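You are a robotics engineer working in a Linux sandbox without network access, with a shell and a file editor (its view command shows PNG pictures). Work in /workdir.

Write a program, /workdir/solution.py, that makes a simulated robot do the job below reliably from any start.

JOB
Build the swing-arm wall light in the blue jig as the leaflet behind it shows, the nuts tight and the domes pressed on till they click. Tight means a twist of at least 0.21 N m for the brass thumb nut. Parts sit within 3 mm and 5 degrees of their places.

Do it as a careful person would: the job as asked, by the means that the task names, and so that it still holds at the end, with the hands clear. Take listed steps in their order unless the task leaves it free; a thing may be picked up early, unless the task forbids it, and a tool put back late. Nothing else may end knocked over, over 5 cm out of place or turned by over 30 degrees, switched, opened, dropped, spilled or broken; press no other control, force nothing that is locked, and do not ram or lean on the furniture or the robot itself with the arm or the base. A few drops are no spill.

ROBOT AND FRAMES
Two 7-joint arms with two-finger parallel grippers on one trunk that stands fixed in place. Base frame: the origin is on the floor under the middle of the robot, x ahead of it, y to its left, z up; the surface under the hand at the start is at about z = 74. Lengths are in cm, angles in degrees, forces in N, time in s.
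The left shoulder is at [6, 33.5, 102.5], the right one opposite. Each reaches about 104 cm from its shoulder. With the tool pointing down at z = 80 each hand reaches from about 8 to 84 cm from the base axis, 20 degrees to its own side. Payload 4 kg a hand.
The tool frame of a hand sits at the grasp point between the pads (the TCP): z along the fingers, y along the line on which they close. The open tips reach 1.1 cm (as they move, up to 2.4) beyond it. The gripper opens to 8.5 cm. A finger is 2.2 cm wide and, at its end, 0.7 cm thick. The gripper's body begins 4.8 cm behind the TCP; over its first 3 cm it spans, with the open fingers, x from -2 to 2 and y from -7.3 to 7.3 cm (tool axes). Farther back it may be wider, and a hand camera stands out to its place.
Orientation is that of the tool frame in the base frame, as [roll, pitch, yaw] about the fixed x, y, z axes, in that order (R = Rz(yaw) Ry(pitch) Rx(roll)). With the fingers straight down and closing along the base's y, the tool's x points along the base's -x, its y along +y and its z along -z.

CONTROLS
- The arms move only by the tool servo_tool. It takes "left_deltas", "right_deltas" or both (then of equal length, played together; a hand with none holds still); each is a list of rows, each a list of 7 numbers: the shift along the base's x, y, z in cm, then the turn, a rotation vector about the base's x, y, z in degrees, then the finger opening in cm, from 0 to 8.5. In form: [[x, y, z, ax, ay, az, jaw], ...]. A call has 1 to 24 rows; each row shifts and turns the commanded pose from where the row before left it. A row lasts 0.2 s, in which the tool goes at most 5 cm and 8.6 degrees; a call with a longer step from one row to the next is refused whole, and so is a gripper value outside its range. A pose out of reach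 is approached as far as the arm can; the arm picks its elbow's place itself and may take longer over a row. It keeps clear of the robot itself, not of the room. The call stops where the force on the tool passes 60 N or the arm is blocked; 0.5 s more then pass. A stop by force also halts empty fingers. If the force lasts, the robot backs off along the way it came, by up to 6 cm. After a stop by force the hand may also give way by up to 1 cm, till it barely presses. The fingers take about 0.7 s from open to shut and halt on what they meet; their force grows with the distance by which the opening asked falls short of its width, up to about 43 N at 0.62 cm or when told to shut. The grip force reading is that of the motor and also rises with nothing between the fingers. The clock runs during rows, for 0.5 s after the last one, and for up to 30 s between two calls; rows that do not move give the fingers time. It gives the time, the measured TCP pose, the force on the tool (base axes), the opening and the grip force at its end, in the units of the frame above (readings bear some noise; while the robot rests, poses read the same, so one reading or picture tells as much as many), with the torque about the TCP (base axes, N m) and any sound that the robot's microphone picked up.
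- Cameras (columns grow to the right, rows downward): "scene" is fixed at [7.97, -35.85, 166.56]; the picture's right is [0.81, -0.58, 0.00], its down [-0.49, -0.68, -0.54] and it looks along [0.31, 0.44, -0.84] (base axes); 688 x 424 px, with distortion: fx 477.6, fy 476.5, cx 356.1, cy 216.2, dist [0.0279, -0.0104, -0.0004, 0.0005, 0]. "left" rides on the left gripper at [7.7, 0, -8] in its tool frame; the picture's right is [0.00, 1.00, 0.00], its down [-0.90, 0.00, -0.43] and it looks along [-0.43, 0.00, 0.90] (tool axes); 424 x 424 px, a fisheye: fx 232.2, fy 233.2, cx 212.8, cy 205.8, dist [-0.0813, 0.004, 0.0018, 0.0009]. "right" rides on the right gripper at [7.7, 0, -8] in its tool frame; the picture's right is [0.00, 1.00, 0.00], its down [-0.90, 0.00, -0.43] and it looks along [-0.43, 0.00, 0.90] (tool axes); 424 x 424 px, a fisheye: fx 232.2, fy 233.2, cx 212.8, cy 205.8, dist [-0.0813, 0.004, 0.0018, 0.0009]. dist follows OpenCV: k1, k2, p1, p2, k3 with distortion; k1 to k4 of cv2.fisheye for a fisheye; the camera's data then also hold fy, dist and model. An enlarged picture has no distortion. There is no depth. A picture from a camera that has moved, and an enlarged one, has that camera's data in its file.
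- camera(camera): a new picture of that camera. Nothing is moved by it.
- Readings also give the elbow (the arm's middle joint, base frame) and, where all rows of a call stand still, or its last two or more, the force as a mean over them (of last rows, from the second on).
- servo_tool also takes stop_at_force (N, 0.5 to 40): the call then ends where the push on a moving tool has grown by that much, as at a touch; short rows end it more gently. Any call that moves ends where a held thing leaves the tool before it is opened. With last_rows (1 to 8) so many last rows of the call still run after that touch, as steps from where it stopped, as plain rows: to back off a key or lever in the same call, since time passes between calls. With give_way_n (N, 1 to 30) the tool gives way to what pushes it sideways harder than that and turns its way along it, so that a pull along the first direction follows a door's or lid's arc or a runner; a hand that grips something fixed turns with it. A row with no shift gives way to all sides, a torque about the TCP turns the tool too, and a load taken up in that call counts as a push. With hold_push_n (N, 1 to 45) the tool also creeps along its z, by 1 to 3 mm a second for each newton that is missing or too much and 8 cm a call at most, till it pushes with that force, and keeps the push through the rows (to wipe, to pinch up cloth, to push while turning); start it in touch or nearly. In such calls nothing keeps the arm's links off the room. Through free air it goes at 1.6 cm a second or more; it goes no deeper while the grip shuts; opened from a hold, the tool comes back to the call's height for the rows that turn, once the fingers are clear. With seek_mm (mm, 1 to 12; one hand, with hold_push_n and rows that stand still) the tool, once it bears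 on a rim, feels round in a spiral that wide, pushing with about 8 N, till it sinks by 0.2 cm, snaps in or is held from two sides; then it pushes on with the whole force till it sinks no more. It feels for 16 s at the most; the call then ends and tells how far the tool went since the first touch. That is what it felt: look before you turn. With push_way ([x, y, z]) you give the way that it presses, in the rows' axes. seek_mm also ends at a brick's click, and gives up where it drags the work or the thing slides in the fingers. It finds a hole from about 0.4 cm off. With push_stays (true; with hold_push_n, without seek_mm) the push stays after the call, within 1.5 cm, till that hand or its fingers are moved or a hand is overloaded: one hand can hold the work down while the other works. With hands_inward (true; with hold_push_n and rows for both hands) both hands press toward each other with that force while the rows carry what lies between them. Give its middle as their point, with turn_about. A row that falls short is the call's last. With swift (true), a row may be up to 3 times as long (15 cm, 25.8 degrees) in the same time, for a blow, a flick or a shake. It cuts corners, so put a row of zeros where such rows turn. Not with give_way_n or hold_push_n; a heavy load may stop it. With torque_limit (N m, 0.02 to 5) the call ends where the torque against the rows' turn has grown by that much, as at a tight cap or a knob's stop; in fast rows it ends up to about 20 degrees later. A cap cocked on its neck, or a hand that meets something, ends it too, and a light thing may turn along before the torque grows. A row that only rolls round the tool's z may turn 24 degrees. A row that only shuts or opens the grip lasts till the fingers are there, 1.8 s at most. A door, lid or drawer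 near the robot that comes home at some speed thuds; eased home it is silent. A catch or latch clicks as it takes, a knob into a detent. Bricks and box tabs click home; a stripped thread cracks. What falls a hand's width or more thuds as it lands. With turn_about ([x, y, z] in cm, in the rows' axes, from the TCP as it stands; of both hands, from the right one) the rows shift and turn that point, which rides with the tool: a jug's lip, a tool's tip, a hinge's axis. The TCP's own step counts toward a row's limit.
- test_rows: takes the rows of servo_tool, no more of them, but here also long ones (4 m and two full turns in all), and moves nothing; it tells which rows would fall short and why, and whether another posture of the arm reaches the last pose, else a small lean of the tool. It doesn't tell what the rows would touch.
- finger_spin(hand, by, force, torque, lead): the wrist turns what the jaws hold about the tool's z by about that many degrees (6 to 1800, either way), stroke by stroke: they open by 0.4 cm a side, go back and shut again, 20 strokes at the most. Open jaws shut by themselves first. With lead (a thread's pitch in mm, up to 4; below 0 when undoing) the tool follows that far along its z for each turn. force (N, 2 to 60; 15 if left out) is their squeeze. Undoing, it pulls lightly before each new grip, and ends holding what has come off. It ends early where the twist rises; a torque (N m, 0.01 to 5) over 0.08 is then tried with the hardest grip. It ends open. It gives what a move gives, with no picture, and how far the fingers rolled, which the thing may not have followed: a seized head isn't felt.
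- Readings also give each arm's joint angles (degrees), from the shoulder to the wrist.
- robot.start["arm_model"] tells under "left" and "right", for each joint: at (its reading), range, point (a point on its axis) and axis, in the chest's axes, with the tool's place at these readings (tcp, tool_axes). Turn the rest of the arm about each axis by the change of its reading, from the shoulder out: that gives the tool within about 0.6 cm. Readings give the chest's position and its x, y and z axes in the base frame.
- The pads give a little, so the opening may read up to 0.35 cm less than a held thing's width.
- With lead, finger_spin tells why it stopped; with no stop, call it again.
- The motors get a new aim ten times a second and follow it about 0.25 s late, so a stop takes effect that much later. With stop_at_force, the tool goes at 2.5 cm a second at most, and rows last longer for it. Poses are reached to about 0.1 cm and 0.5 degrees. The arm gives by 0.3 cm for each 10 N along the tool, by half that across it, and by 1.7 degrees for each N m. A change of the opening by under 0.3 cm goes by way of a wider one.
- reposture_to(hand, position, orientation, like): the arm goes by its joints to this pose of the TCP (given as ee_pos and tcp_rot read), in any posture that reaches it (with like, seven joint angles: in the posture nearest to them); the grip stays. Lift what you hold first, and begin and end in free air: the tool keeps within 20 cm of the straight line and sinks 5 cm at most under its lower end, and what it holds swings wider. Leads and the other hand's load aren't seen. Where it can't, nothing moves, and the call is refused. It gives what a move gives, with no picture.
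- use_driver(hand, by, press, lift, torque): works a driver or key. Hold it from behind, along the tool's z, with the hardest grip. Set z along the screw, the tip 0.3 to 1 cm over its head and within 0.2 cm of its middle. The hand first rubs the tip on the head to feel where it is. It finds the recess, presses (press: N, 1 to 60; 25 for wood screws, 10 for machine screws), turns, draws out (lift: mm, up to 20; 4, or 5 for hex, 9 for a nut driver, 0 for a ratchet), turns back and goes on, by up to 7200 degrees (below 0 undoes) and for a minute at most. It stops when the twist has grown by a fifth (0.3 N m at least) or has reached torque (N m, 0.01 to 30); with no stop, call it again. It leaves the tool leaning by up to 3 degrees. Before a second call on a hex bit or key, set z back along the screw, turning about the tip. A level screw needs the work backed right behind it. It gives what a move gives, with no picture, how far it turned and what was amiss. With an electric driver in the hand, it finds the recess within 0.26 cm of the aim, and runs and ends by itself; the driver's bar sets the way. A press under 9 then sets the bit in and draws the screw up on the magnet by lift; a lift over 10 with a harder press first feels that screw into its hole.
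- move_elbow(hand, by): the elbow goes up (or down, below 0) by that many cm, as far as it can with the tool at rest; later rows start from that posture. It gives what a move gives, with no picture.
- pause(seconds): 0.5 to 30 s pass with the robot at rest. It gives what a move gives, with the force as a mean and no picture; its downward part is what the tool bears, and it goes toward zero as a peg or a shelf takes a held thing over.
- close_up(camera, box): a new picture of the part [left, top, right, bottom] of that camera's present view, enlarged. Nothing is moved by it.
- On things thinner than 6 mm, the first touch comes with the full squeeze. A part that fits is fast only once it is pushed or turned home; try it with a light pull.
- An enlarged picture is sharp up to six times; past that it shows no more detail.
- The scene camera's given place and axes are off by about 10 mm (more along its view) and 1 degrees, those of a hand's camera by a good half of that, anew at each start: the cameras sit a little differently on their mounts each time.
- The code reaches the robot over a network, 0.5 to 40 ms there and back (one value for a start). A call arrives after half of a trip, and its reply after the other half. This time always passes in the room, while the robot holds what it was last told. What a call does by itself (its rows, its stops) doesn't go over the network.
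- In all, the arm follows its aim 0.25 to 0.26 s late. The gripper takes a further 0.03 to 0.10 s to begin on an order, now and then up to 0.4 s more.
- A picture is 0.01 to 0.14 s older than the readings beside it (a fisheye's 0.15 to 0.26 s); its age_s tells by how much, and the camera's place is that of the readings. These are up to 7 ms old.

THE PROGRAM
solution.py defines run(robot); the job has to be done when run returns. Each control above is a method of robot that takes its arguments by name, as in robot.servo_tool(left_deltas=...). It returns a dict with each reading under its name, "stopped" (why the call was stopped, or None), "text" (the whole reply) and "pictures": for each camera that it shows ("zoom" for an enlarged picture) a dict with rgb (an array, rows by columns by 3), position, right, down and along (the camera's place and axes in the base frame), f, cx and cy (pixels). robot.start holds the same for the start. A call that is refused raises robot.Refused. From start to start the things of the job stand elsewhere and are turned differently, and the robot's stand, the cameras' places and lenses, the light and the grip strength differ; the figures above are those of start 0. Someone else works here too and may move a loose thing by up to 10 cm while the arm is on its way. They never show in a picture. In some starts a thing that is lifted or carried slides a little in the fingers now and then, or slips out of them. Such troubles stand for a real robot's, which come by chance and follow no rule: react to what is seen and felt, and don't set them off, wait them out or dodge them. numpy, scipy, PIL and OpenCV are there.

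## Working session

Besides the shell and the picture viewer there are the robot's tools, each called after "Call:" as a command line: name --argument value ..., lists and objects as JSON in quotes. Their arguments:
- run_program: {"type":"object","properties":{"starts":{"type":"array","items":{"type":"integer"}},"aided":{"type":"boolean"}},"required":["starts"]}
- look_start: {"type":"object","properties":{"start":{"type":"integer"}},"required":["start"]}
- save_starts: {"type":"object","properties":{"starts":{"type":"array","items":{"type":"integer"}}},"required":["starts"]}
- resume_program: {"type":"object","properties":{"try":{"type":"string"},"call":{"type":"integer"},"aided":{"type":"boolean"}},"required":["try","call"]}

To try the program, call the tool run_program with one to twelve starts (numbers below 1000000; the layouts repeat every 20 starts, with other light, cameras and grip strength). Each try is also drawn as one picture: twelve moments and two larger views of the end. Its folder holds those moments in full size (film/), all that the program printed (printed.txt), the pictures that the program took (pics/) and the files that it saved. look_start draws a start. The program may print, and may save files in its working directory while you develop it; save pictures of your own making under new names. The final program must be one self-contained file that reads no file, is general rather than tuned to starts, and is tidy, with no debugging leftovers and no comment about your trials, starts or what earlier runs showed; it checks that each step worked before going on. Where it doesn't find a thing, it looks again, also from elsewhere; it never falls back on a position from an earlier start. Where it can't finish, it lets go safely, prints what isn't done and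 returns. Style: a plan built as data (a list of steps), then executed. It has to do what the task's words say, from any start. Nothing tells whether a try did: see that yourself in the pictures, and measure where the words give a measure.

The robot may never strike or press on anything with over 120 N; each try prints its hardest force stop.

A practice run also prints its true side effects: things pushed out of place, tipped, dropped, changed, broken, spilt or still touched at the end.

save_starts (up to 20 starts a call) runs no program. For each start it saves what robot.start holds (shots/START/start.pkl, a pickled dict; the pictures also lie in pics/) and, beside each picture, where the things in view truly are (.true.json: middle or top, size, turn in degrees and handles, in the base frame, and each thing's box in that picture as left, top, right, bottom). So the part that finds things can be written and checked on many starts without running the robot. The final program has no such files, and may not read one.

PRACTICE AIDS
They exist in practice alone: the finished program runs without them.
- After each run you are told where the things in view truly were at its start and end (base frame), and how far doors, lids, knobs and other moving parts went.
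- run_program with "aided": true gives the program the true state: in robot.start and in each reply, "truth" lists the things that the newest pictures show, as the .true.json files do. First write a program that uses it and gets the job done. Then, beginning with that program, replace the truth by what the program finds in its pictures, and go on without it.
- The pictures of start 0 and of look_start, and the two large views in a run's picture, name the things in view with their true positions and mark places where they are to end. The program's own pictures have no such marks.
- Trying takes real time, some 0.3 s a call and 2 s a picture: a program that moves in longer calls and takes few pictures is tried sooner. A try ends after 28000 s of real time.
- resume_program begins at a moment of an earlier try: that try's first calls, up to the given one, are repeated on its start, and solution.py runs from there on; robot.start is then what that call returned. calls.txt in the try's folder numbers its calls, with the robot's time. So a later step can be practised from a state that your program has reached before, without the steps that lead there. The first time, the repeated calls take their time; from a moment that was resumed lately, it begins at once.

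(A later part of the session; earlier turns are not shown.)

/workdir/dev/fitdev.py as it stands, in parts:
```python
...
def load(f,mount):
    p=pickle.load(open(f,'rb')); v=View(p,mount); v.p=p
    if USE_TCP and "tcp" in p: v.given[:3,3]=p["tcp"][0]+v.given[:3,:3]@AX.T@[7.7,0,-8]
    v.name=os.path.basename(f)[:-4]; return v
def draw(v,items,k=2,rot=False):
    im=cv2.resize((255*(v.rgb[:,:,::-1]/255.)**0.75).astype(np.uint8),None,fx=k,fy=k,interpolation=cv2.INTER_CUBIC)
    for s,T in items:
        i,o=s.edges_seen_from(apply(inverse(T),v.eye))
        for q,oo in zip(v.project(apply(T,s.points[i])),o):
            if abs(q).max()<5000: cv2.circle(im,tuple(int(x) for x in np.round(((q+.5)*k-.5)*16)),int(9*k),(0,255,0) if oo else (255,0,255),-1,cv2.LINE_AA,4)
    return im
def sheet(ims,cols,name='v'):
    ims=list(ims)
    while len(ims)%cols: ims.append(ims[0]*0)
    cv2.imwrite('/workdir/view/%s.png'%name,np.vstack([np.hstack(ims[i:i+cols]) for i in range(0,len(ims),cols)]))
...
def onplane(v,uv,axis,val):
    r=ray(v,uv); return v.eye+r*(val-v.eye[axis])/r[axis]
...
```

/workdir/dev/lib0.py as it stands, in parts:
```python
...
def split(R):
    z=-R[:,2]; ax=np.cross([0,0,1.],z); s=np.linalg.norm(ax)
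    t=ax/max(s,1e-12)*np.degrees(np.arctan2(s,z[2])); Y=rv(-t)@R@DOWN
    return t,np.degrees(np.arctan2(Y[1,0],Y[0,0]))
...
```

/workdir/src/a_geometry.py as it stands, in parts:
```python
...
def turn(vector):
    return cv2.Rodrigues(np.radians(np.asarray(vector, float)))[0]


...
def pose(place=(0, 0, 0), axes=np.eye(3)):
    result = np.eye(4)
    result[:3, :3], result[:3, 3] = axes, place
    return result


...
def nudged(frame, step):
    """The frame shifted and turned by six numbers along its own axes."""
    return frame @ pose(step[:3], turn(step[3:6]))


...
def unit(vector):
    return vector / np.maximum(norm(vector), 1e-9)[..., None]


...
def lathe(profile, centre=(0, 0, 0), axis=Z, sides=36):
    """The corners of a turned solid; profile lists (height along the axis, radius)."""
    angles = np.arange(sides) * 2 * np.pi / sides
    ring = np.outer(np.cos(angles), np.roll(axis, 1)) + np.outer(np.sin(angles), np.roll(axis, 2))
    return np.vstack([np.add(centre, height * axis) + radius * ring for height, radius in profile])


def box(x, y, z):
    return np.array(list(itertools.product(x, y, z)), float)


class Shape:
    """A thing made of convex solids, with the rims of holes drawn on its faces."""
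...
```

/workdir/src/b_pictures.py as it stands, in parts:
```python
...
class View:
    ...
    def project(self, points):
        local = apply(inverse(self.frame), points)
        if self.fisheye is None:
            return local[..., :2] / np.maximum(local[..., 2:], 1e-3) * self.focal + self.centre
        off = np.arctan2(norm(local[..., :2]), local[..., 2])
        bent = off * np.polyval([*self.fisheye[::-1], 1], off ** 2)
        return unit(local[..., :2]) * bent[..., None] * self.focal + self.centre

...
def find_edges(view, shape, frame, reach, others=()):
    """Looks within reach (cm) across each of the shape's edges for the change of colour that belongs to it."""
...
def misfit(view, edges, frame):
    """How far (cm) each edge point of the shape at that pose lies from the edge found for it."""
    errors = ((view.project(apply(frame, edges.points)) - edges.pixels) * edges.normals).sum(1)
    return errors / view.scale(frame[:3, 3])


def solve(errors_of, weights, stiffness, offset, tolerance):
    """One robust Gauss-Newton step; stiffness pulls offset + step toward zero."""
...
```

```bash
cd /workdir; cat >> dev/fitdev.py <<'E'
import scipy.spatial as _sp
def linearize(builder,prm,free):
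    global ConvexHull
    cache=[]
    def rec(c): h=_sp.ConvexHull(c); cache.append(h); return h
    ConvexHull=rec; S=builder(**prm); J=[]
    for k in free:
        it=iter(cache); ConvexHull=lambda c:next(it)
        J.append((builder(**{**prm,k:prm[k]+1e-7}).points-S.points)/1e-7)
    ConvexHull=_sp.ConvexHull
    return S,np.array(J).reshape(len(free),len(S.points),3)
from scipy.spatial import cKDTree
def shapefit(jobs,mounts,reaches,mstiff=3):
    # jobs: dict(builder,prm,free,inst=[dict(T,views,stiff,others)])
    for reach in reaches:
        blocks=[]; n=6*len(mounts); stiff=[mstiff]*n; off=list(np.concatenate(mounts)) if mounts else []
        for j in jobs:
            j['S'],J=linearize(j['builder'],j['prm'],j['free']); j['i']=n; n+=len(j['free']); stiff+=[30]*len(j['free']); off+=[0]*len(j['free'])
            tree=cKDTree(j['S'].points)
            for I in j['inst']:
                I['i']=n; n+=6; stiff+=list(I['stiff']); off+=[0]*6
                for v in I['views']:
                    e=find_edges(v,j['S'],I['T'],reach,I.get('others',()))
                    if e is not None: blocks.append((j,I,v,e,J[:,tree.query(e.points)[1]]))
        m0=[m.copy() for m in mounts]
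        def errs(s):
            for k,m in enumerate(mounts): m[:]=m0[k]+s[6*k:6*k+6]
            return np.concatenate([misfit(v,e._replace(points=e.points+np.tensordot(s[j['i']:j['i']+len(j['free'])],J,1)),nudged(I['T'],s[I['i']:I['i']+6])) for j,I,v,e,J in blocks])
        w=np.concatenate([b[3].strength for b in blocks])
        s=solve(errs,w,np.array(stiff,float),np.array(off,float)*(mstiff<1e5),max(reach/3,.015))
        r=errs(s)
        for j in jobs:
            for k,name in enumerate(j['free']): j['prm'][name]+=s[j['i']+k]
            for I in j['inst']: I['T']=nudged(I['T'],s[I['i']:I['i']+6])
    print('median |r| %.4f'%np.median(abs(r)),[m for m in mounts])
    for j in jobs:
        j['S']=j['builder'](**j['prm']); print({k:round(float(v),3) for k,v in j['prm'].items()})
        for I in j['inst']: print('   at',I['T'][:3,3],'x',I['T'][:3,0],'z',I['T'][:3,2])
FLAT=[1e-2]*3+[1e9,1e9,1e-2]; ROUND=[1e-2]*3+[1e9]*3; FREE=[1e-2]*6
E
cat > dev/t2.py <<'E'
exec(open('/workdir/dev/fitdev.py').read())
d='/workdir/runs/006_start17/'
m=pickle.load(open(d+'wash_mount.pk','rb')); mr=pickle.load(open(d+'rwash_mount.pk','rb'))
L=lambda pat,m=m:[load(f,m) for f in sorted(glob.glob(d+pat+'.pkl'))]
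def ridge(c,along,half_len,off,w,wt,z0,z1,z2):
    pts=[(s*half_len,off+t*ww,z) for s in(-1,1) for t in(-1,1) for ww,z in((w,z0),(w,z1),(wt,z2))]
    pts=np.array(pts)
    return (pts if along==0 else pts[:,[1,0,2]])+c
def jig(px,py,pz,ax,mx,ay,ox,oy,w,wt,zf,zb,zt,fx,ft,lw,lz,lt,lz2,rw,rz,rt,rz2,pw,tw):
    S=[box((-px,px),(-py,py),(0,pz))]
    for c in((ax,ay,0),(mx,0,0),(ax,-ay,0)):
        c=np.array(c); S.append(box((-ox,ox),(-oy,oy),(pz,zf))+c)
        for s in(-1,1):
            S.append(ridge(c,0,ox,s*(oy-w),w,wt,zf,zb,zt)); S.append(ridge(c,1,oy,s*(ox-w),w,wt,zf,zb,zt))
    for y,hw,z,t,z2 in((ay,lw,lz,lt,lz2),(-ay,rw,rz,rt,rz2)):
        c=np.array([fx,y,0]); S.append(box((-ft,ft),(-hw,hw),(pz,z))+c)
        for s in(-1,1): S.append(ridge(c,0,ft,s*(hw-pw),pw,tw,z,z2,t))
    return Shape(S)
def pivot(r,f,h,rs,H,c,rt):
    b=lathe([(0,r),(h,r)],sides=48); a=np.arcsin(f/r); an=np.linspace(-a,a,13); an=np.r_[an,an+np.pi]
    b=np.array([(r*np.cos(t),r*np.sin(t),z) for t in an for z in(0,h)])
    return Shape([b,lathe([(h,rs),(H-c,rs),(H,rt)],sides=24)])
def washer(r,h,ri): return Shape([lathe([(0,r),(h,r)],sides=48)],[((0,0,h),Z,ri)])
def lamp(r,h,ri,rs,x1,r1,x2,x3,r3,x4,r4,c):
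    return Shape([lathe([(-h,r),(h,r)],sides=48),lathe([(2.2,rs),(x1,rs)],axis=X,sides=24),lathe([(x1,r1-c),(x2,r1),(x3,r1)],axis=X),lathe([(x3,r3),(x4,r4)],axis=X,sides=48)],[((0,0,h),Z,ri),((0,0,-h),-Z,ri)])
if __name__=='__main__':
  J=dict(builder=jig,prm=dict(px=8.5,py=21,pz=1,ax=-5,mx=3.03,ay=17.22,ox=2.5,oy=3,w=.25,wt=.08,zf=2.1,zb=2.6,zt=3.05,fx=1,ft=.5,lw=1.4,lz=5.6,lt=6.9,lz2=6.4,rw=2.25,rz=2.6,rt=4.8,rz2=4.3,pw=.33,tw=.1),inst=[dict(T=pose([56.5,4.5,75.2]),views=L('pock??')+L('rpock??',mr),stiff=FLAT)])
  J['free']=[k for k in J['prm'] if k not in('px','zf')]
  P=dict(builder=pivot,prm=dict(r=2.4,f=1.9,h=.6,rs=.5,H=6.2,c=.3,rt=.3),inst=[dict(T=pose([43.7,8.4,75.2],turn([0,0,90])),views=L('piv?'),stiff=FLAT)]); P['free']=list(P['prm'])
  W=dict(builder=washer,prm=dict(r=2,h=.4,ri=.62),free=['r','h','ri'],inst=[dict(T=pose([37,15.7,76.4]),views=L('wash?'),stiff=ROUND),dict(T=pose([37,8.4,76.4]),views=L('rwash?',mr),stiff=ROUND)])
  shapefit([J,P,W],[m,mr],[.4,.3,.25,.2,.15,.12,.1,.08,.06,.06])
  pickle.dump((m,mr),open(d+'mounts.pk','wb'))
  sheet([draw(v,[(J['S'],J['inst'][0]['T']),(P['S'],P['inst'][0]['T'])],1.3) for v in L('pockL[12]')+L('pockM1')+L('pockR[13]')+L('piv1')],3)
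E
time python3 dev/t2.py
```

```text
median |r| 0.0179 [array([-0.173,  0.132, -0.7  ,  0.21 ,  0.159, -0.053]), array([-0.123, -0.276, -0.418, -0.536, -0.414,  0.149])]
{'px': 8.5, 'py': 20.975, 'pz': 0.533, 'ax': -5.013, 'mx': 2.943, 'ay': 17.193, 'ox': 2.445, 'oy': 2.952, 'w': 0.234, 'wt': 0.095, 'zf': 2.1, 'zb': 2.06, 'zt': 2.603, 'fx': 0.979, 'ft': 0.496, 'lw': 1.397, 'lz': 5.002, 'lt': 6.194, 'lz2': 5.668, 'rw': 2.176, 'rz': 2.175, 'rt': 4.117, 'rz2': 3.609, 'pw': 0.337, 'tw': 0.104}
   at [56.513  4.512 75.769] x [ 1.    -0.001 -0.   ] z [ 0. -0.  1.]
{'r': 2.357, 'f': 1.849, 'h': 0.596, 'rs': 0.493, 'H': 6.234, 'c': 0.239, 'rt': 0.297}
   at [43.703  8.411 75.205] x [-0.002  1.    -0.   ] z [-0.  0.  1.]
{'r': 1.998, 'h': 0.289, 'ri': 0.64}
   at [36.99  15.713 76.475] x [ 1. -0. -0.] z [ 0. -0.  1.]
   at [36.997  8.406 76.455] x [ 1. -0. -0.] z [0. 0. 1.]
real	0m16.417s
user	0m17.499s
sys	0m0.164s
```

View /workdir/view/v.png

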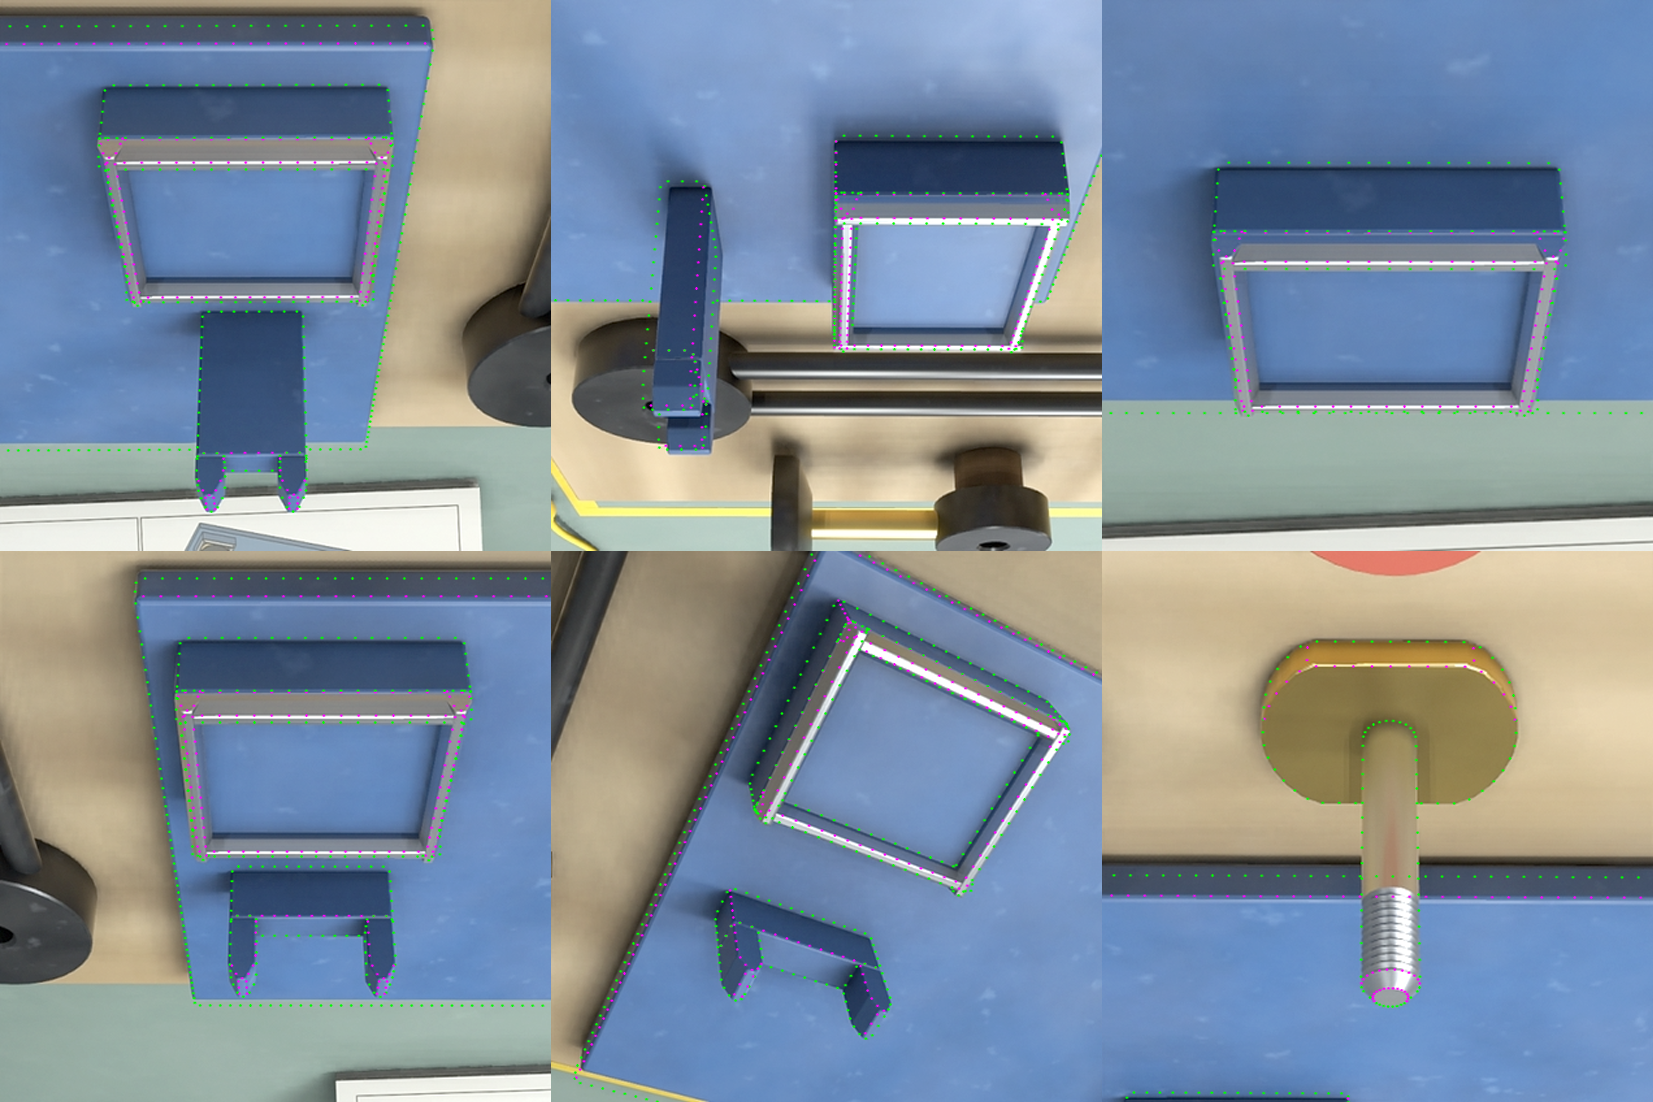

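```bash
cd /workdir; python3 - <<'E'
s=open('dev/t2.py').read()
s=s.replace("def jig(px,","def jig(px2,fx2,px,").replace("box((-px,px),(-py,py)","box((-px,px2),(-py,py)")
s=s.replace("for y,hw,z,t,z2 in((ay,lw,lz,lt,lz2),(-ay,rw,rz,rt,rz2)):","for fx,y,hw,z,t,z2 in((fx,ay,lw,lz,lt,lz2),(fx2,-ay,rw,rz,rt,rz2)):")
s=s.replace("S.append(box((-ox,ox),(-oy,oy),(pz,zf))+c)","S.append(box((-ox,ox),(-oy,oy),(pz,zf))+c)")
s=s.replace("prm=dict(px=8.5,py=21,pz=1,ax=-5,mx=3.03,ay=17.22,ox=2.5,oy=3,w=.25,wt=.08,zf=2.1,zb=2.6,zt=3.05,fx=1,ft=.5,lw=1.4,lz=5.6,lt=6.9,lz2=6.4,rw=2.25,rz=2.6,rt=4.8,rz2=4.3,pw=.33,tw=.1)","prm=dict(px=8.45,px2=8.1,py=21,pz=1.2,ax=-5,mx=3.0,ay=17.22,ox=2.45,oy=2.95,w=.24,wt=.09,zf=2.2,zb=2.63,zt=3.17,fx=.75,fx2=1,ft=.5,lw=1.4,lz=5.6,lt=6.8,lz2=6.25,rw=2.2,rz=2.75,rt=4.7,rz2=4.2,pw=.33,tw=.1)")
s=s.replace("L('rpock??',mr),stiff=FLAT)","L('rpock??',mr),stiff=[1e-2,1e-2,1e12,1e9,1e9,1e-2])").replace("not in('px','zf')","not in('ax',)").replace("[.4,.3,.25,.2,.15,.12,.1,.08,.06,.06]","[.2,.2,.15,.12,.1,.08,.06,.06]")
s=s.replace("m=pickle.load(open(d+'wash_mount.pk','rb')); mr=pickle.load(open(d+'rwash_mount.pk','rb'))","m,mr=pickle.load(open(d+'mounts.pk','rb'))")
open('dev/t2.py','w').write(s)
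E
python3 dev/t2.py
cat > dev/t3.py <<'E'
__name__='x'; exec(open('/workdir/dev/t2.py').read())
from scipy.optimize import least_squares
d='/workdir/runs/005_start12/'
m=np.zeros(6); mr=np.zeros(6)
L=lambda pat,m=m:[load(f,m) for f in sorted(glob.glob(d+pat+'.pkl'))]
def bracket(r,h,ri,rs,x1,x2,x3,rp,rp1,rp2): return Shape([lathe([(-h,r),(h,r)],sides=48),lathe([(2.2,rs),(x1,rs)],axis=X,sides=24),lathe([(x1,rp1),(x2,rp),(x3,rp2)],axis=X,sides=48)],[((0,0,h),Z,ri),((0,0,-h),-Z,ri)])
def arm(r,R,h,ri,o,rr,l): return Shape([lathe([(-h,r),(h,r)],(-l,0,0),sides=48),lathe([(-h,R),(h,R)],(l,0,0),sides=48)]+[lathe([(-8.2,rr),(7.5,rr)],(0,s*o,0),X,16) for s in(-1,1)],[((s*l,0,t*h),t*Z,ri) for s in(-1,1) for t in(-1,1)])
def nut(r,h,ri,c): return Shape([lathe([(0,r),(h-c,r),(h,r-c)])],[((0,0,h),Z,ri)])
def dome(r,h1,h2,r2,h3,r3,h,r4): return Shape([lathe([(0,r),(h1,r),(h2,r2),(h3,r3),(h,r4)],sides=48)])
def job(b,prm,T,views,stiff,fix=()): return dict(builder=b,prm=prm,free=[k for k in prm if k not in fix],inst=[dict(T=T,views=views,stiff=stiff)])
B=job(bracket,dict(r=2.3,h=.9,ri=.66,rs=.55,x1=7.7,x2=8.2,x3=8.7,rp=2.8,rp1=2.4,rp2=2.79),pose([52.5,44.5,78]),L('brk?'),FREE)
A=job(arm,dict(r=2.3,R=2.9,h=.9,ri=.66,o=1.4,rr=.42,l=9.5),pose([55,36,76.1]),L('eye??'),FLAT)
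J=job(jig,dict(px=8.45,px2=8.1,py=21,pz=1.2,ax=-5,mx=3.0,ay=17.22,ox=2.45,oy=2.95,w=.24,wt=.09,zf=2.2,zb=2.63,zt=3.17,fx=.75,fx2=1,ft=.5,lw=1.4,lz=5.6,lt=6.8,lz2=6.25,rw=2.2,rz=2.75,rt=4.7,rz2=4.2,pw=.33,tw=.1),pose([61.5,9.5,75.2]),L('pockL[02]')+L('pockM0')+L('forkL0')+L('pockR?',mr)+L('forkR?',mr),[1e9]*6); J['free']=[]
N=job(nut,dict(r=1.4,h=1.3,ri=.52,c=.1),pose([41.7,-1.7,75.2]),L('nut?',mr),[1e9]*6)
D=job(dome,dict(r=2.3,h1=1.0,h2=1.5,r2=2.0,h3=2.0,r3=1.2,h=2.2,r4=.5),pose([48.5,-1.7,75.2]),L('dome?',mr),[1e9]*6,('h2','h3','r4'))
jobs=[B,A,J,N,D]
for j in jobs: j['f0']=j['free']; j['free']=[]; j['s0']=j['inst'][0]['stiff']; j['inst'][0]['stiff']=[1e9]*6
shapefit(jobs,[m,mr],[1.2,1,.8,.6,.5,.4,.3])
for j in jobs: j['free']=j['f0']; j['inst'][0]['stiff']=j['s0']
shapefit(jobs,[m,mr],[.3,.3,.25,.2,.15,.12,.1,.08,.06])
pickle.dump((m,mr),open(d+'mounts.pk','wb'))
# lamp
vs=L('lamp?',mr); k=lambda x,y:(x%424,y%424)
fl=lambda x,y:(423-x%424,423-y%424)
e=tri([(vs[0],fl(328,588)),(vs[1],fl(745,595)),(vs[3],fl(1582,668))]); t=tri([(vs[0],fl(55,665)),(vs[1],fl(480,615)),(vs[2],fl(1018,710))])
x=unit(t-e+[0,0,.9]); z=unit(Z-x*x[2]); T=pose(e-.9*z,np.c_[x,np.cross(z,x),z]); print(e,t)
La=job(lamp,dict(r=2.3,h=.9,ri=.66,rs=.55,x1=3.6,r1=1.3,x2=4,x3=7.6,r3=1.45,x4=12,r4=2.85,c=.4),T,vs,FREE)
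shapefit([La],[],[.6,.5,.4,.3,.3,.25,.2,.15,.12,.1,.08,.06])
sheet([draw(v,[(j['S'],j['inst'][0]['T'])],1) for j,ix in((B,(0,2,3)),(La,(0,1,2,3)),(A,(2,)),(N,(0,1)),(D,(0,1))) for v in [j['inst'][0]['views'][i] for i in ix]],4,'v2')
E
python3 dev/t3.py
```

```text
median |r| 0.0159 [array([-0.232,  0.157, -0.69 ,  0.269,  0.294, -0.02 ]), array([-0.186, -0.154, -0.393, -0.2  , -0.259, -0.005])]
{'px': 8.444, 'px2': 7.914, 'py': 20.964, 'pz': 1.189, 'ax': -5.0, 'mx': 2.984, 'ay': 17.191, 'ox': 2.472, 'oy': 2.993, 'w': 0.266, 'wt': 0.095, 'zf': 2.738, 'zb': 2.606, 'zt': 3.148, 'fx': 0.808, 'fx2': 1.013, 'ft': 0.486, 'lw': 1.379, 'lz': 5.793, 'lt': 6.866, 'lz2': 6.37, 'rw': 2.177, 'rz': 2.71, 'rt': 4.658, 'rz2': 4.19, 'pw': 0.337, 'tw': 0.097}
   at [56.497  4.51  75.2  ] x [ 1.  0. -0.] z [0. 0. 1.]
{'r': 2.353, 'f': 1.848, 'h': 0.595, 'rs': 0.493, 'H': 6.237, 'c': 0.24, 'rt': 0.296}
   at [43.703  8.407 75.205] x [-0.002  1.     0.   ] z [ 0. -0.  1.]
{'r': 1.998, 'h': 0.281, 'ri': 0.64}
   at [36.99  15.713 76.483] x [ 1. -0. -0.] z [ 0. -0.  1.]
   at [36.997  8.41  76.438] x [ 1. -0. -0.] z [ 0. -0.  1.]
median |r| 0.0380 [array([-0.103,  0.007,  0.745, -0.023,  0.177,  0.134]), array([ 0.326, -0.284,  1.65 , -0.575,  0.131,  0.041])]
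{'r': 2.3, 'h': 0.9, 'ri': 0.66, 'rs': 0.55, 'x1': 7.7, 'x2': 8.2, 'x3': 8.7, 'rp': 2.8, 'rp1': 2.4, 'rp2': 2.79}
   at [52.5 44.5 78. ] x [1. 0. 0.] z [-0. -0.  1.]
{'r': 2.3, 'R': 2.9, 'h': 0.9, 'ri': 0.66, 'o': 1.4, 'rr': 0.42, 'l': 9.5}
   at [55.  36.  76.1] x [ 1.  0. -0.] z [0. 0. 1.]
{'px': 8.45, 'px2': 8.1, 'py': 21.0, 'pz': 1.2, 'ax': -5.0, 'mx': 3.0, 'ay': 17.22, 'ox': 2.45, 'oy': 2.95, 'w': 0.24, 'wt': 0.09, 'zf': 2.2, 'zb': 2.63, 'zt': 3.17, 'fx': 0.75, 'fx2': 1.0, 'ft': 0.5, 'lw': 1.4, 'lz': 5.6, 'lt': 6.8, 'lz2': 6.25, 'rw': 2.2, 'rz': 2.75, 'rt': 4.7, 'rz2': 4.2, 'pw': 0.33, 'tw': 0.1}
   at [61.5  9.5 75.2] x [ 1. -0. -0.] z [0. 0. 1.]
{'r': 1.4, 'h': 1.3, 'ri': 0.52, 'c': 0.1}
   at [41.7 -1.7 75.2] x [ 1.  0. -0.] z [ 0. -0.  1.]
{'r': 2.3, 'h1': 1.0, 'h2': 1.5, 'r2': 2.0, 'h3': 2.0, 'r3': 1.2, 'h': 2.2, 'r4': 0.5}
   at [48.5 -1.7 75.2] x [ 1. -0. -0.] z [ 0. -0.  1.]
median |r| 0.0205 [array([-0.091, -0.02 ,  0.745, -0.092,  0.155,  0.173]), array([ 0.389, -0.355,  1.665, -0.754, -0.005, -0.07 ])]
{'r': 2.292, 'h': 0.841, 'ri': 0.55, 'rs': 0.591, 'x1': 7.722, 'x2': 8.164, 'x3': 8.733, 'rp': 2.799, 'rp1': 2.61, 'rp2': 2.778}
   at [52.503 44.492 78.018] x [1.    0.003 0.004] z [-0.004  0.006  1.   ]
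{'r': 2.307, 'R': 2.906, 'h': 0.846, 'ri': 0.673, 'o': 1.359, 'rr': 0.437, 'l': 9.493}
   at [55.013 36.009 76.11 ] x [1.    0.001 0.   ] z [-0. -0.  1.]
{'px': 8.45, 'px2': 8.1, 'py': 21.0, 'pz': 1.2, 'ax': -5.0, 'mx': 3.0, 'ay': 17.22, 'ox': 2.45, 'oy': 2.95, 'w': 0.24, 'wt': 0.09, 'zf': 2.2, 'zb': 2.63, 'zt': 3.17, 'fx': 0.75, 'fx2': 1.0, 'ft': 0.5, 'lw': 1.4, 'lz': 5.6, 'lt': 6.8, 'lz2': 6.25, 'rw': 2.2, 'rz': 2.75, 'rt': 4.7, 'rz2': 4.2, 'pw': 0.33, 'tw': 0.1}
   at [61.5  9.5 75.2] x [ 1. -0. -0.] z [0. 0. 1.]
{'r': 1.398, 'h': 1.278, 'ri': 0.533, 'c': 0.098}
   at [41.7 -1.7 75.2] x [ 1. -0.  0.] z [-0. -0.  1.]
{'r': 2.249, 'h1': 1.536, 'h2': 1.5, 'r2': 2.266, 'h3': 2.0, 'r3': 1.2, 'h': 2.2, 'r4': 0.5}
   at [48.5 -1.7 75.2] x [ 1. -0. -0.] z [ 0. -0.  1.]
[ 67.918 -35.642  76.47 ] [ 64.63  -24.272  77.949]
median |r| 0.0183 []
{'r': 2.282, 'h': 0.823, 'ri': 0.529, 'rs': 0.601, 'x1': 3.577, 'r1': 1.393, 'x2': 4.118, 'x3': 7.609, 'r3': 1.557, 'x4': 11.958, 'r4': 2.802, 'c': 0.504}
   at [ 67.882 -35.497  75.594] x [-0.266  0.944  0.198] z [ 0.069 -0.186  0.98 ]
```

View /workdir/view/v2.png

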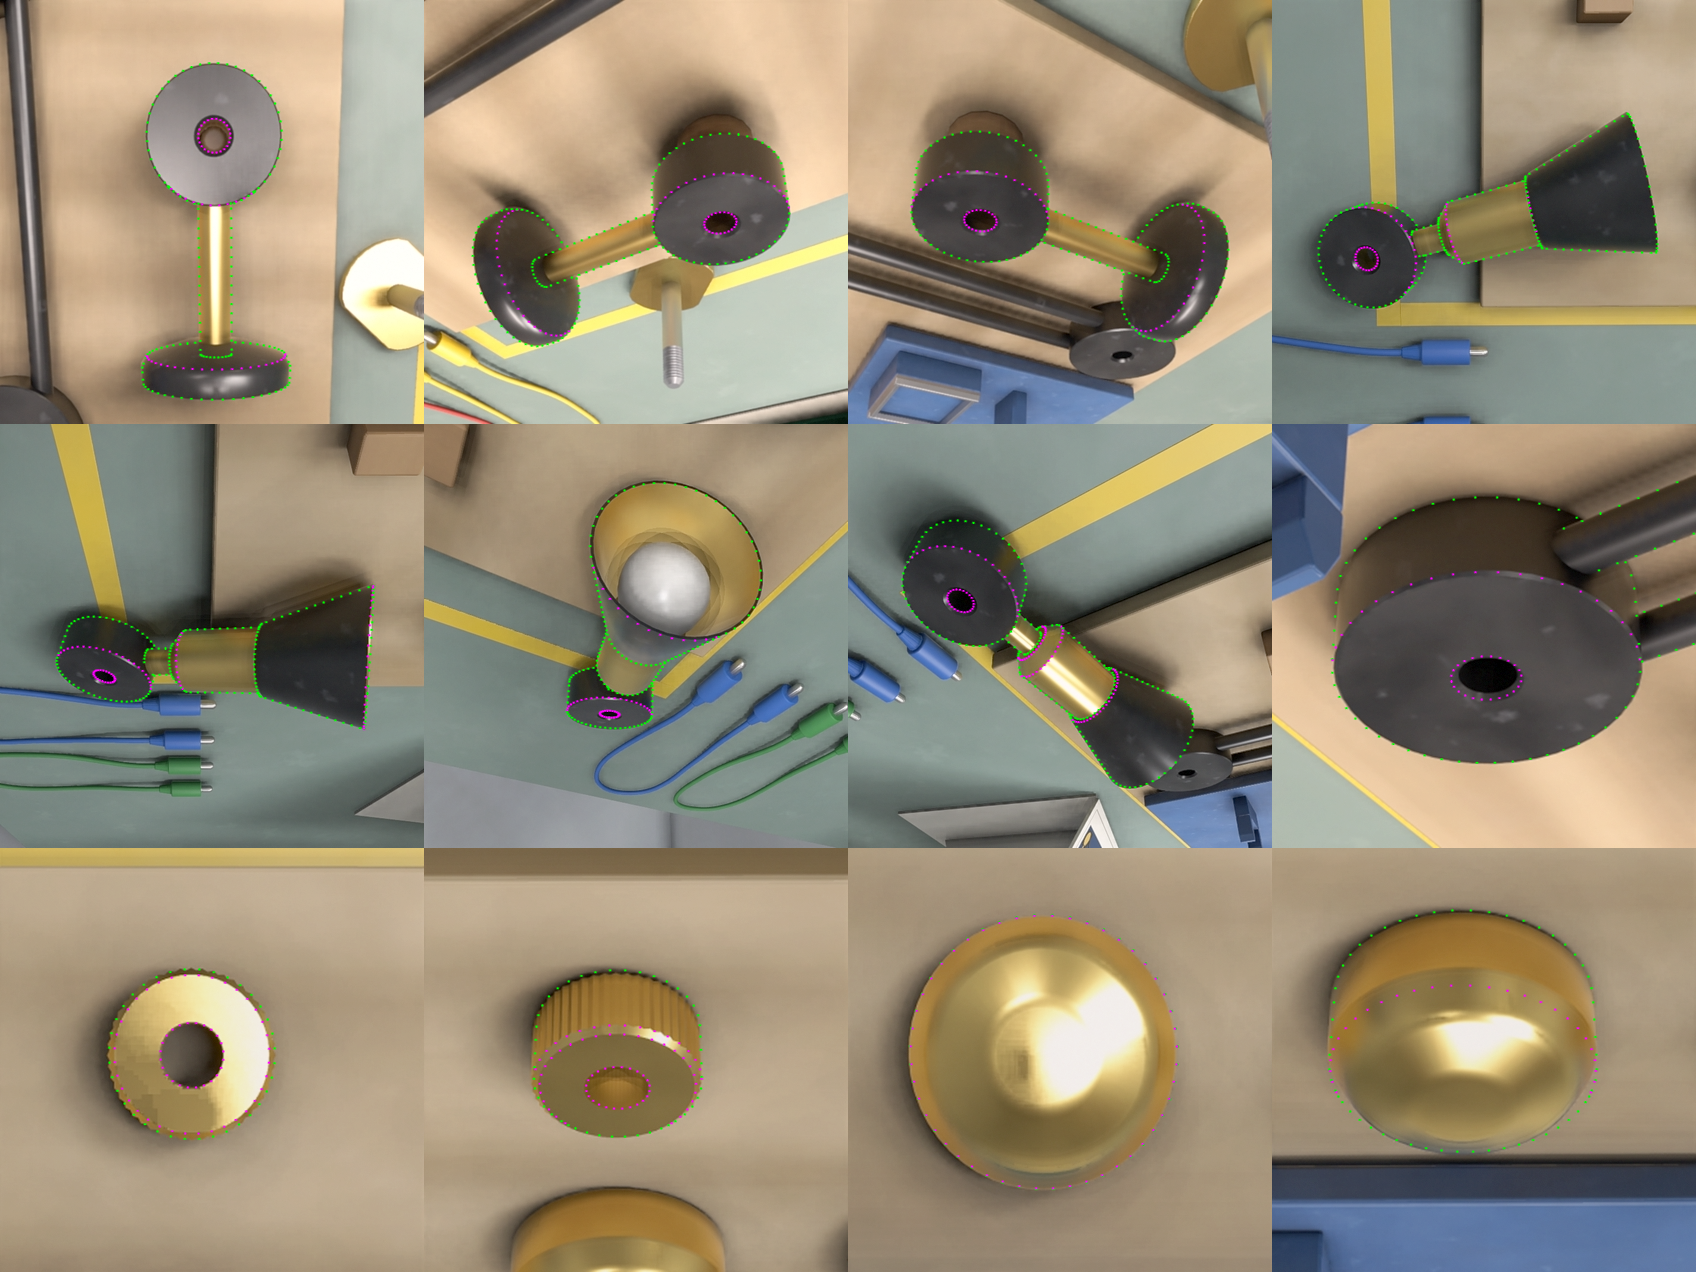

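```bash
cd /workdir; cat > dev/t4.py <<'E'
__name__='x'; exec(open('/workdir/dev/t2.py').read())
m,mr=pickle.load(open(d+'mounts.pk','rb'))
V={n:load(d+n+'.pkl',m if n[0]=='p' else mr) for n in 'pockL1 pockL2 pockM1 lamp0 lamp1 lamp2 lamp3 lamp4'.split()}
J=np.array([56.5,4.5,75.2]); k=424/330
P=lambda n,x,y:(V[n],(np.array([x%330,y%330])+.5)*k-.5)
print('board corner',onplane(*P('lamp0',78,1005),2,75.2)-J,onplane(*P('lamp2',877,1261),2,75.2)-J)
print('pin top',tri([P('lamp0',256,1151),P('lamp1',477,1097),P('lamp2',749,1190),P('lamp3',1168,1243),P('lamp4',1500,1146)])-J)
print('peg top',tri([P('lamp0',254,1151),P('lamp1',477,1092),P('lamp2',750,1180),P('lamp3',1168,1238),P('lamp4',1500,1131)])-J)
print('block top',tri([P('lamp0',296,1234),P('lamp1',580,1033),P('lamp2',697,1091),P('lamp3',1091,1257)])-J)
v=V['pockM1']; c=v.project(J+[5,0,2.5]).astype(int)
im=cv2.resize(v.rgb[:,:,::-1],None,fx=3,fy=3,interpolation=cv2.INTER_CUBIC)
for z in np.arange(1.8,3.3,.2):
    for x,y in ((4.95,0),(.53,-1)):
        q=(v.project(J+[x,y,z])+.5)*3; cv2.line(im,(int(q[0]),int(q[1])),(int(q[0])+30,int(q[1])),(0,0,255),1); cv2.putText(im,'%.1f'%z,(int(q[0])+32,int(q[1])+4),0,.35,(0,0,255),1)
d2='/workdir/runs/005_start12/'; m2,mr2=pickle.load(open(d2+'mounts.pk','rb')); w=load(d2+'lamp0.pkl',mr2); J2=np.array([61.5,9.5,75.2])
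print('far right corner',onplane(w,(423-214,423-117),2,75.2)-J2)
w=load(d2+'brk1.pkl',m2); print('far left corner',onplane(w,(423-127,423-71),2,75.2)-J2)
w=load(d2+'nut1.pkl',mr2); print('near edge',onplane(w,(200,423-392),2,75.2)-J2)
cv2.imwrite('/workdir/view/v.png',im[450:1050,300:900])
E
python3 dev/t4.py
```

```text
board corner [-22.814 -39.781   0.   ] [-22.534 -39.956   0.   ]
pin top [-10.016 -35.057   2.421]
peg top [ -9.988 -34.994   1.621]
block top [ -4.01  -35.046   1.193]
far right corner [  8.921 -39.986   0.   ]
far left corner [ 9.078 40.108  0.   ]
near edge [-23.024 -11.082   0.   ]
```

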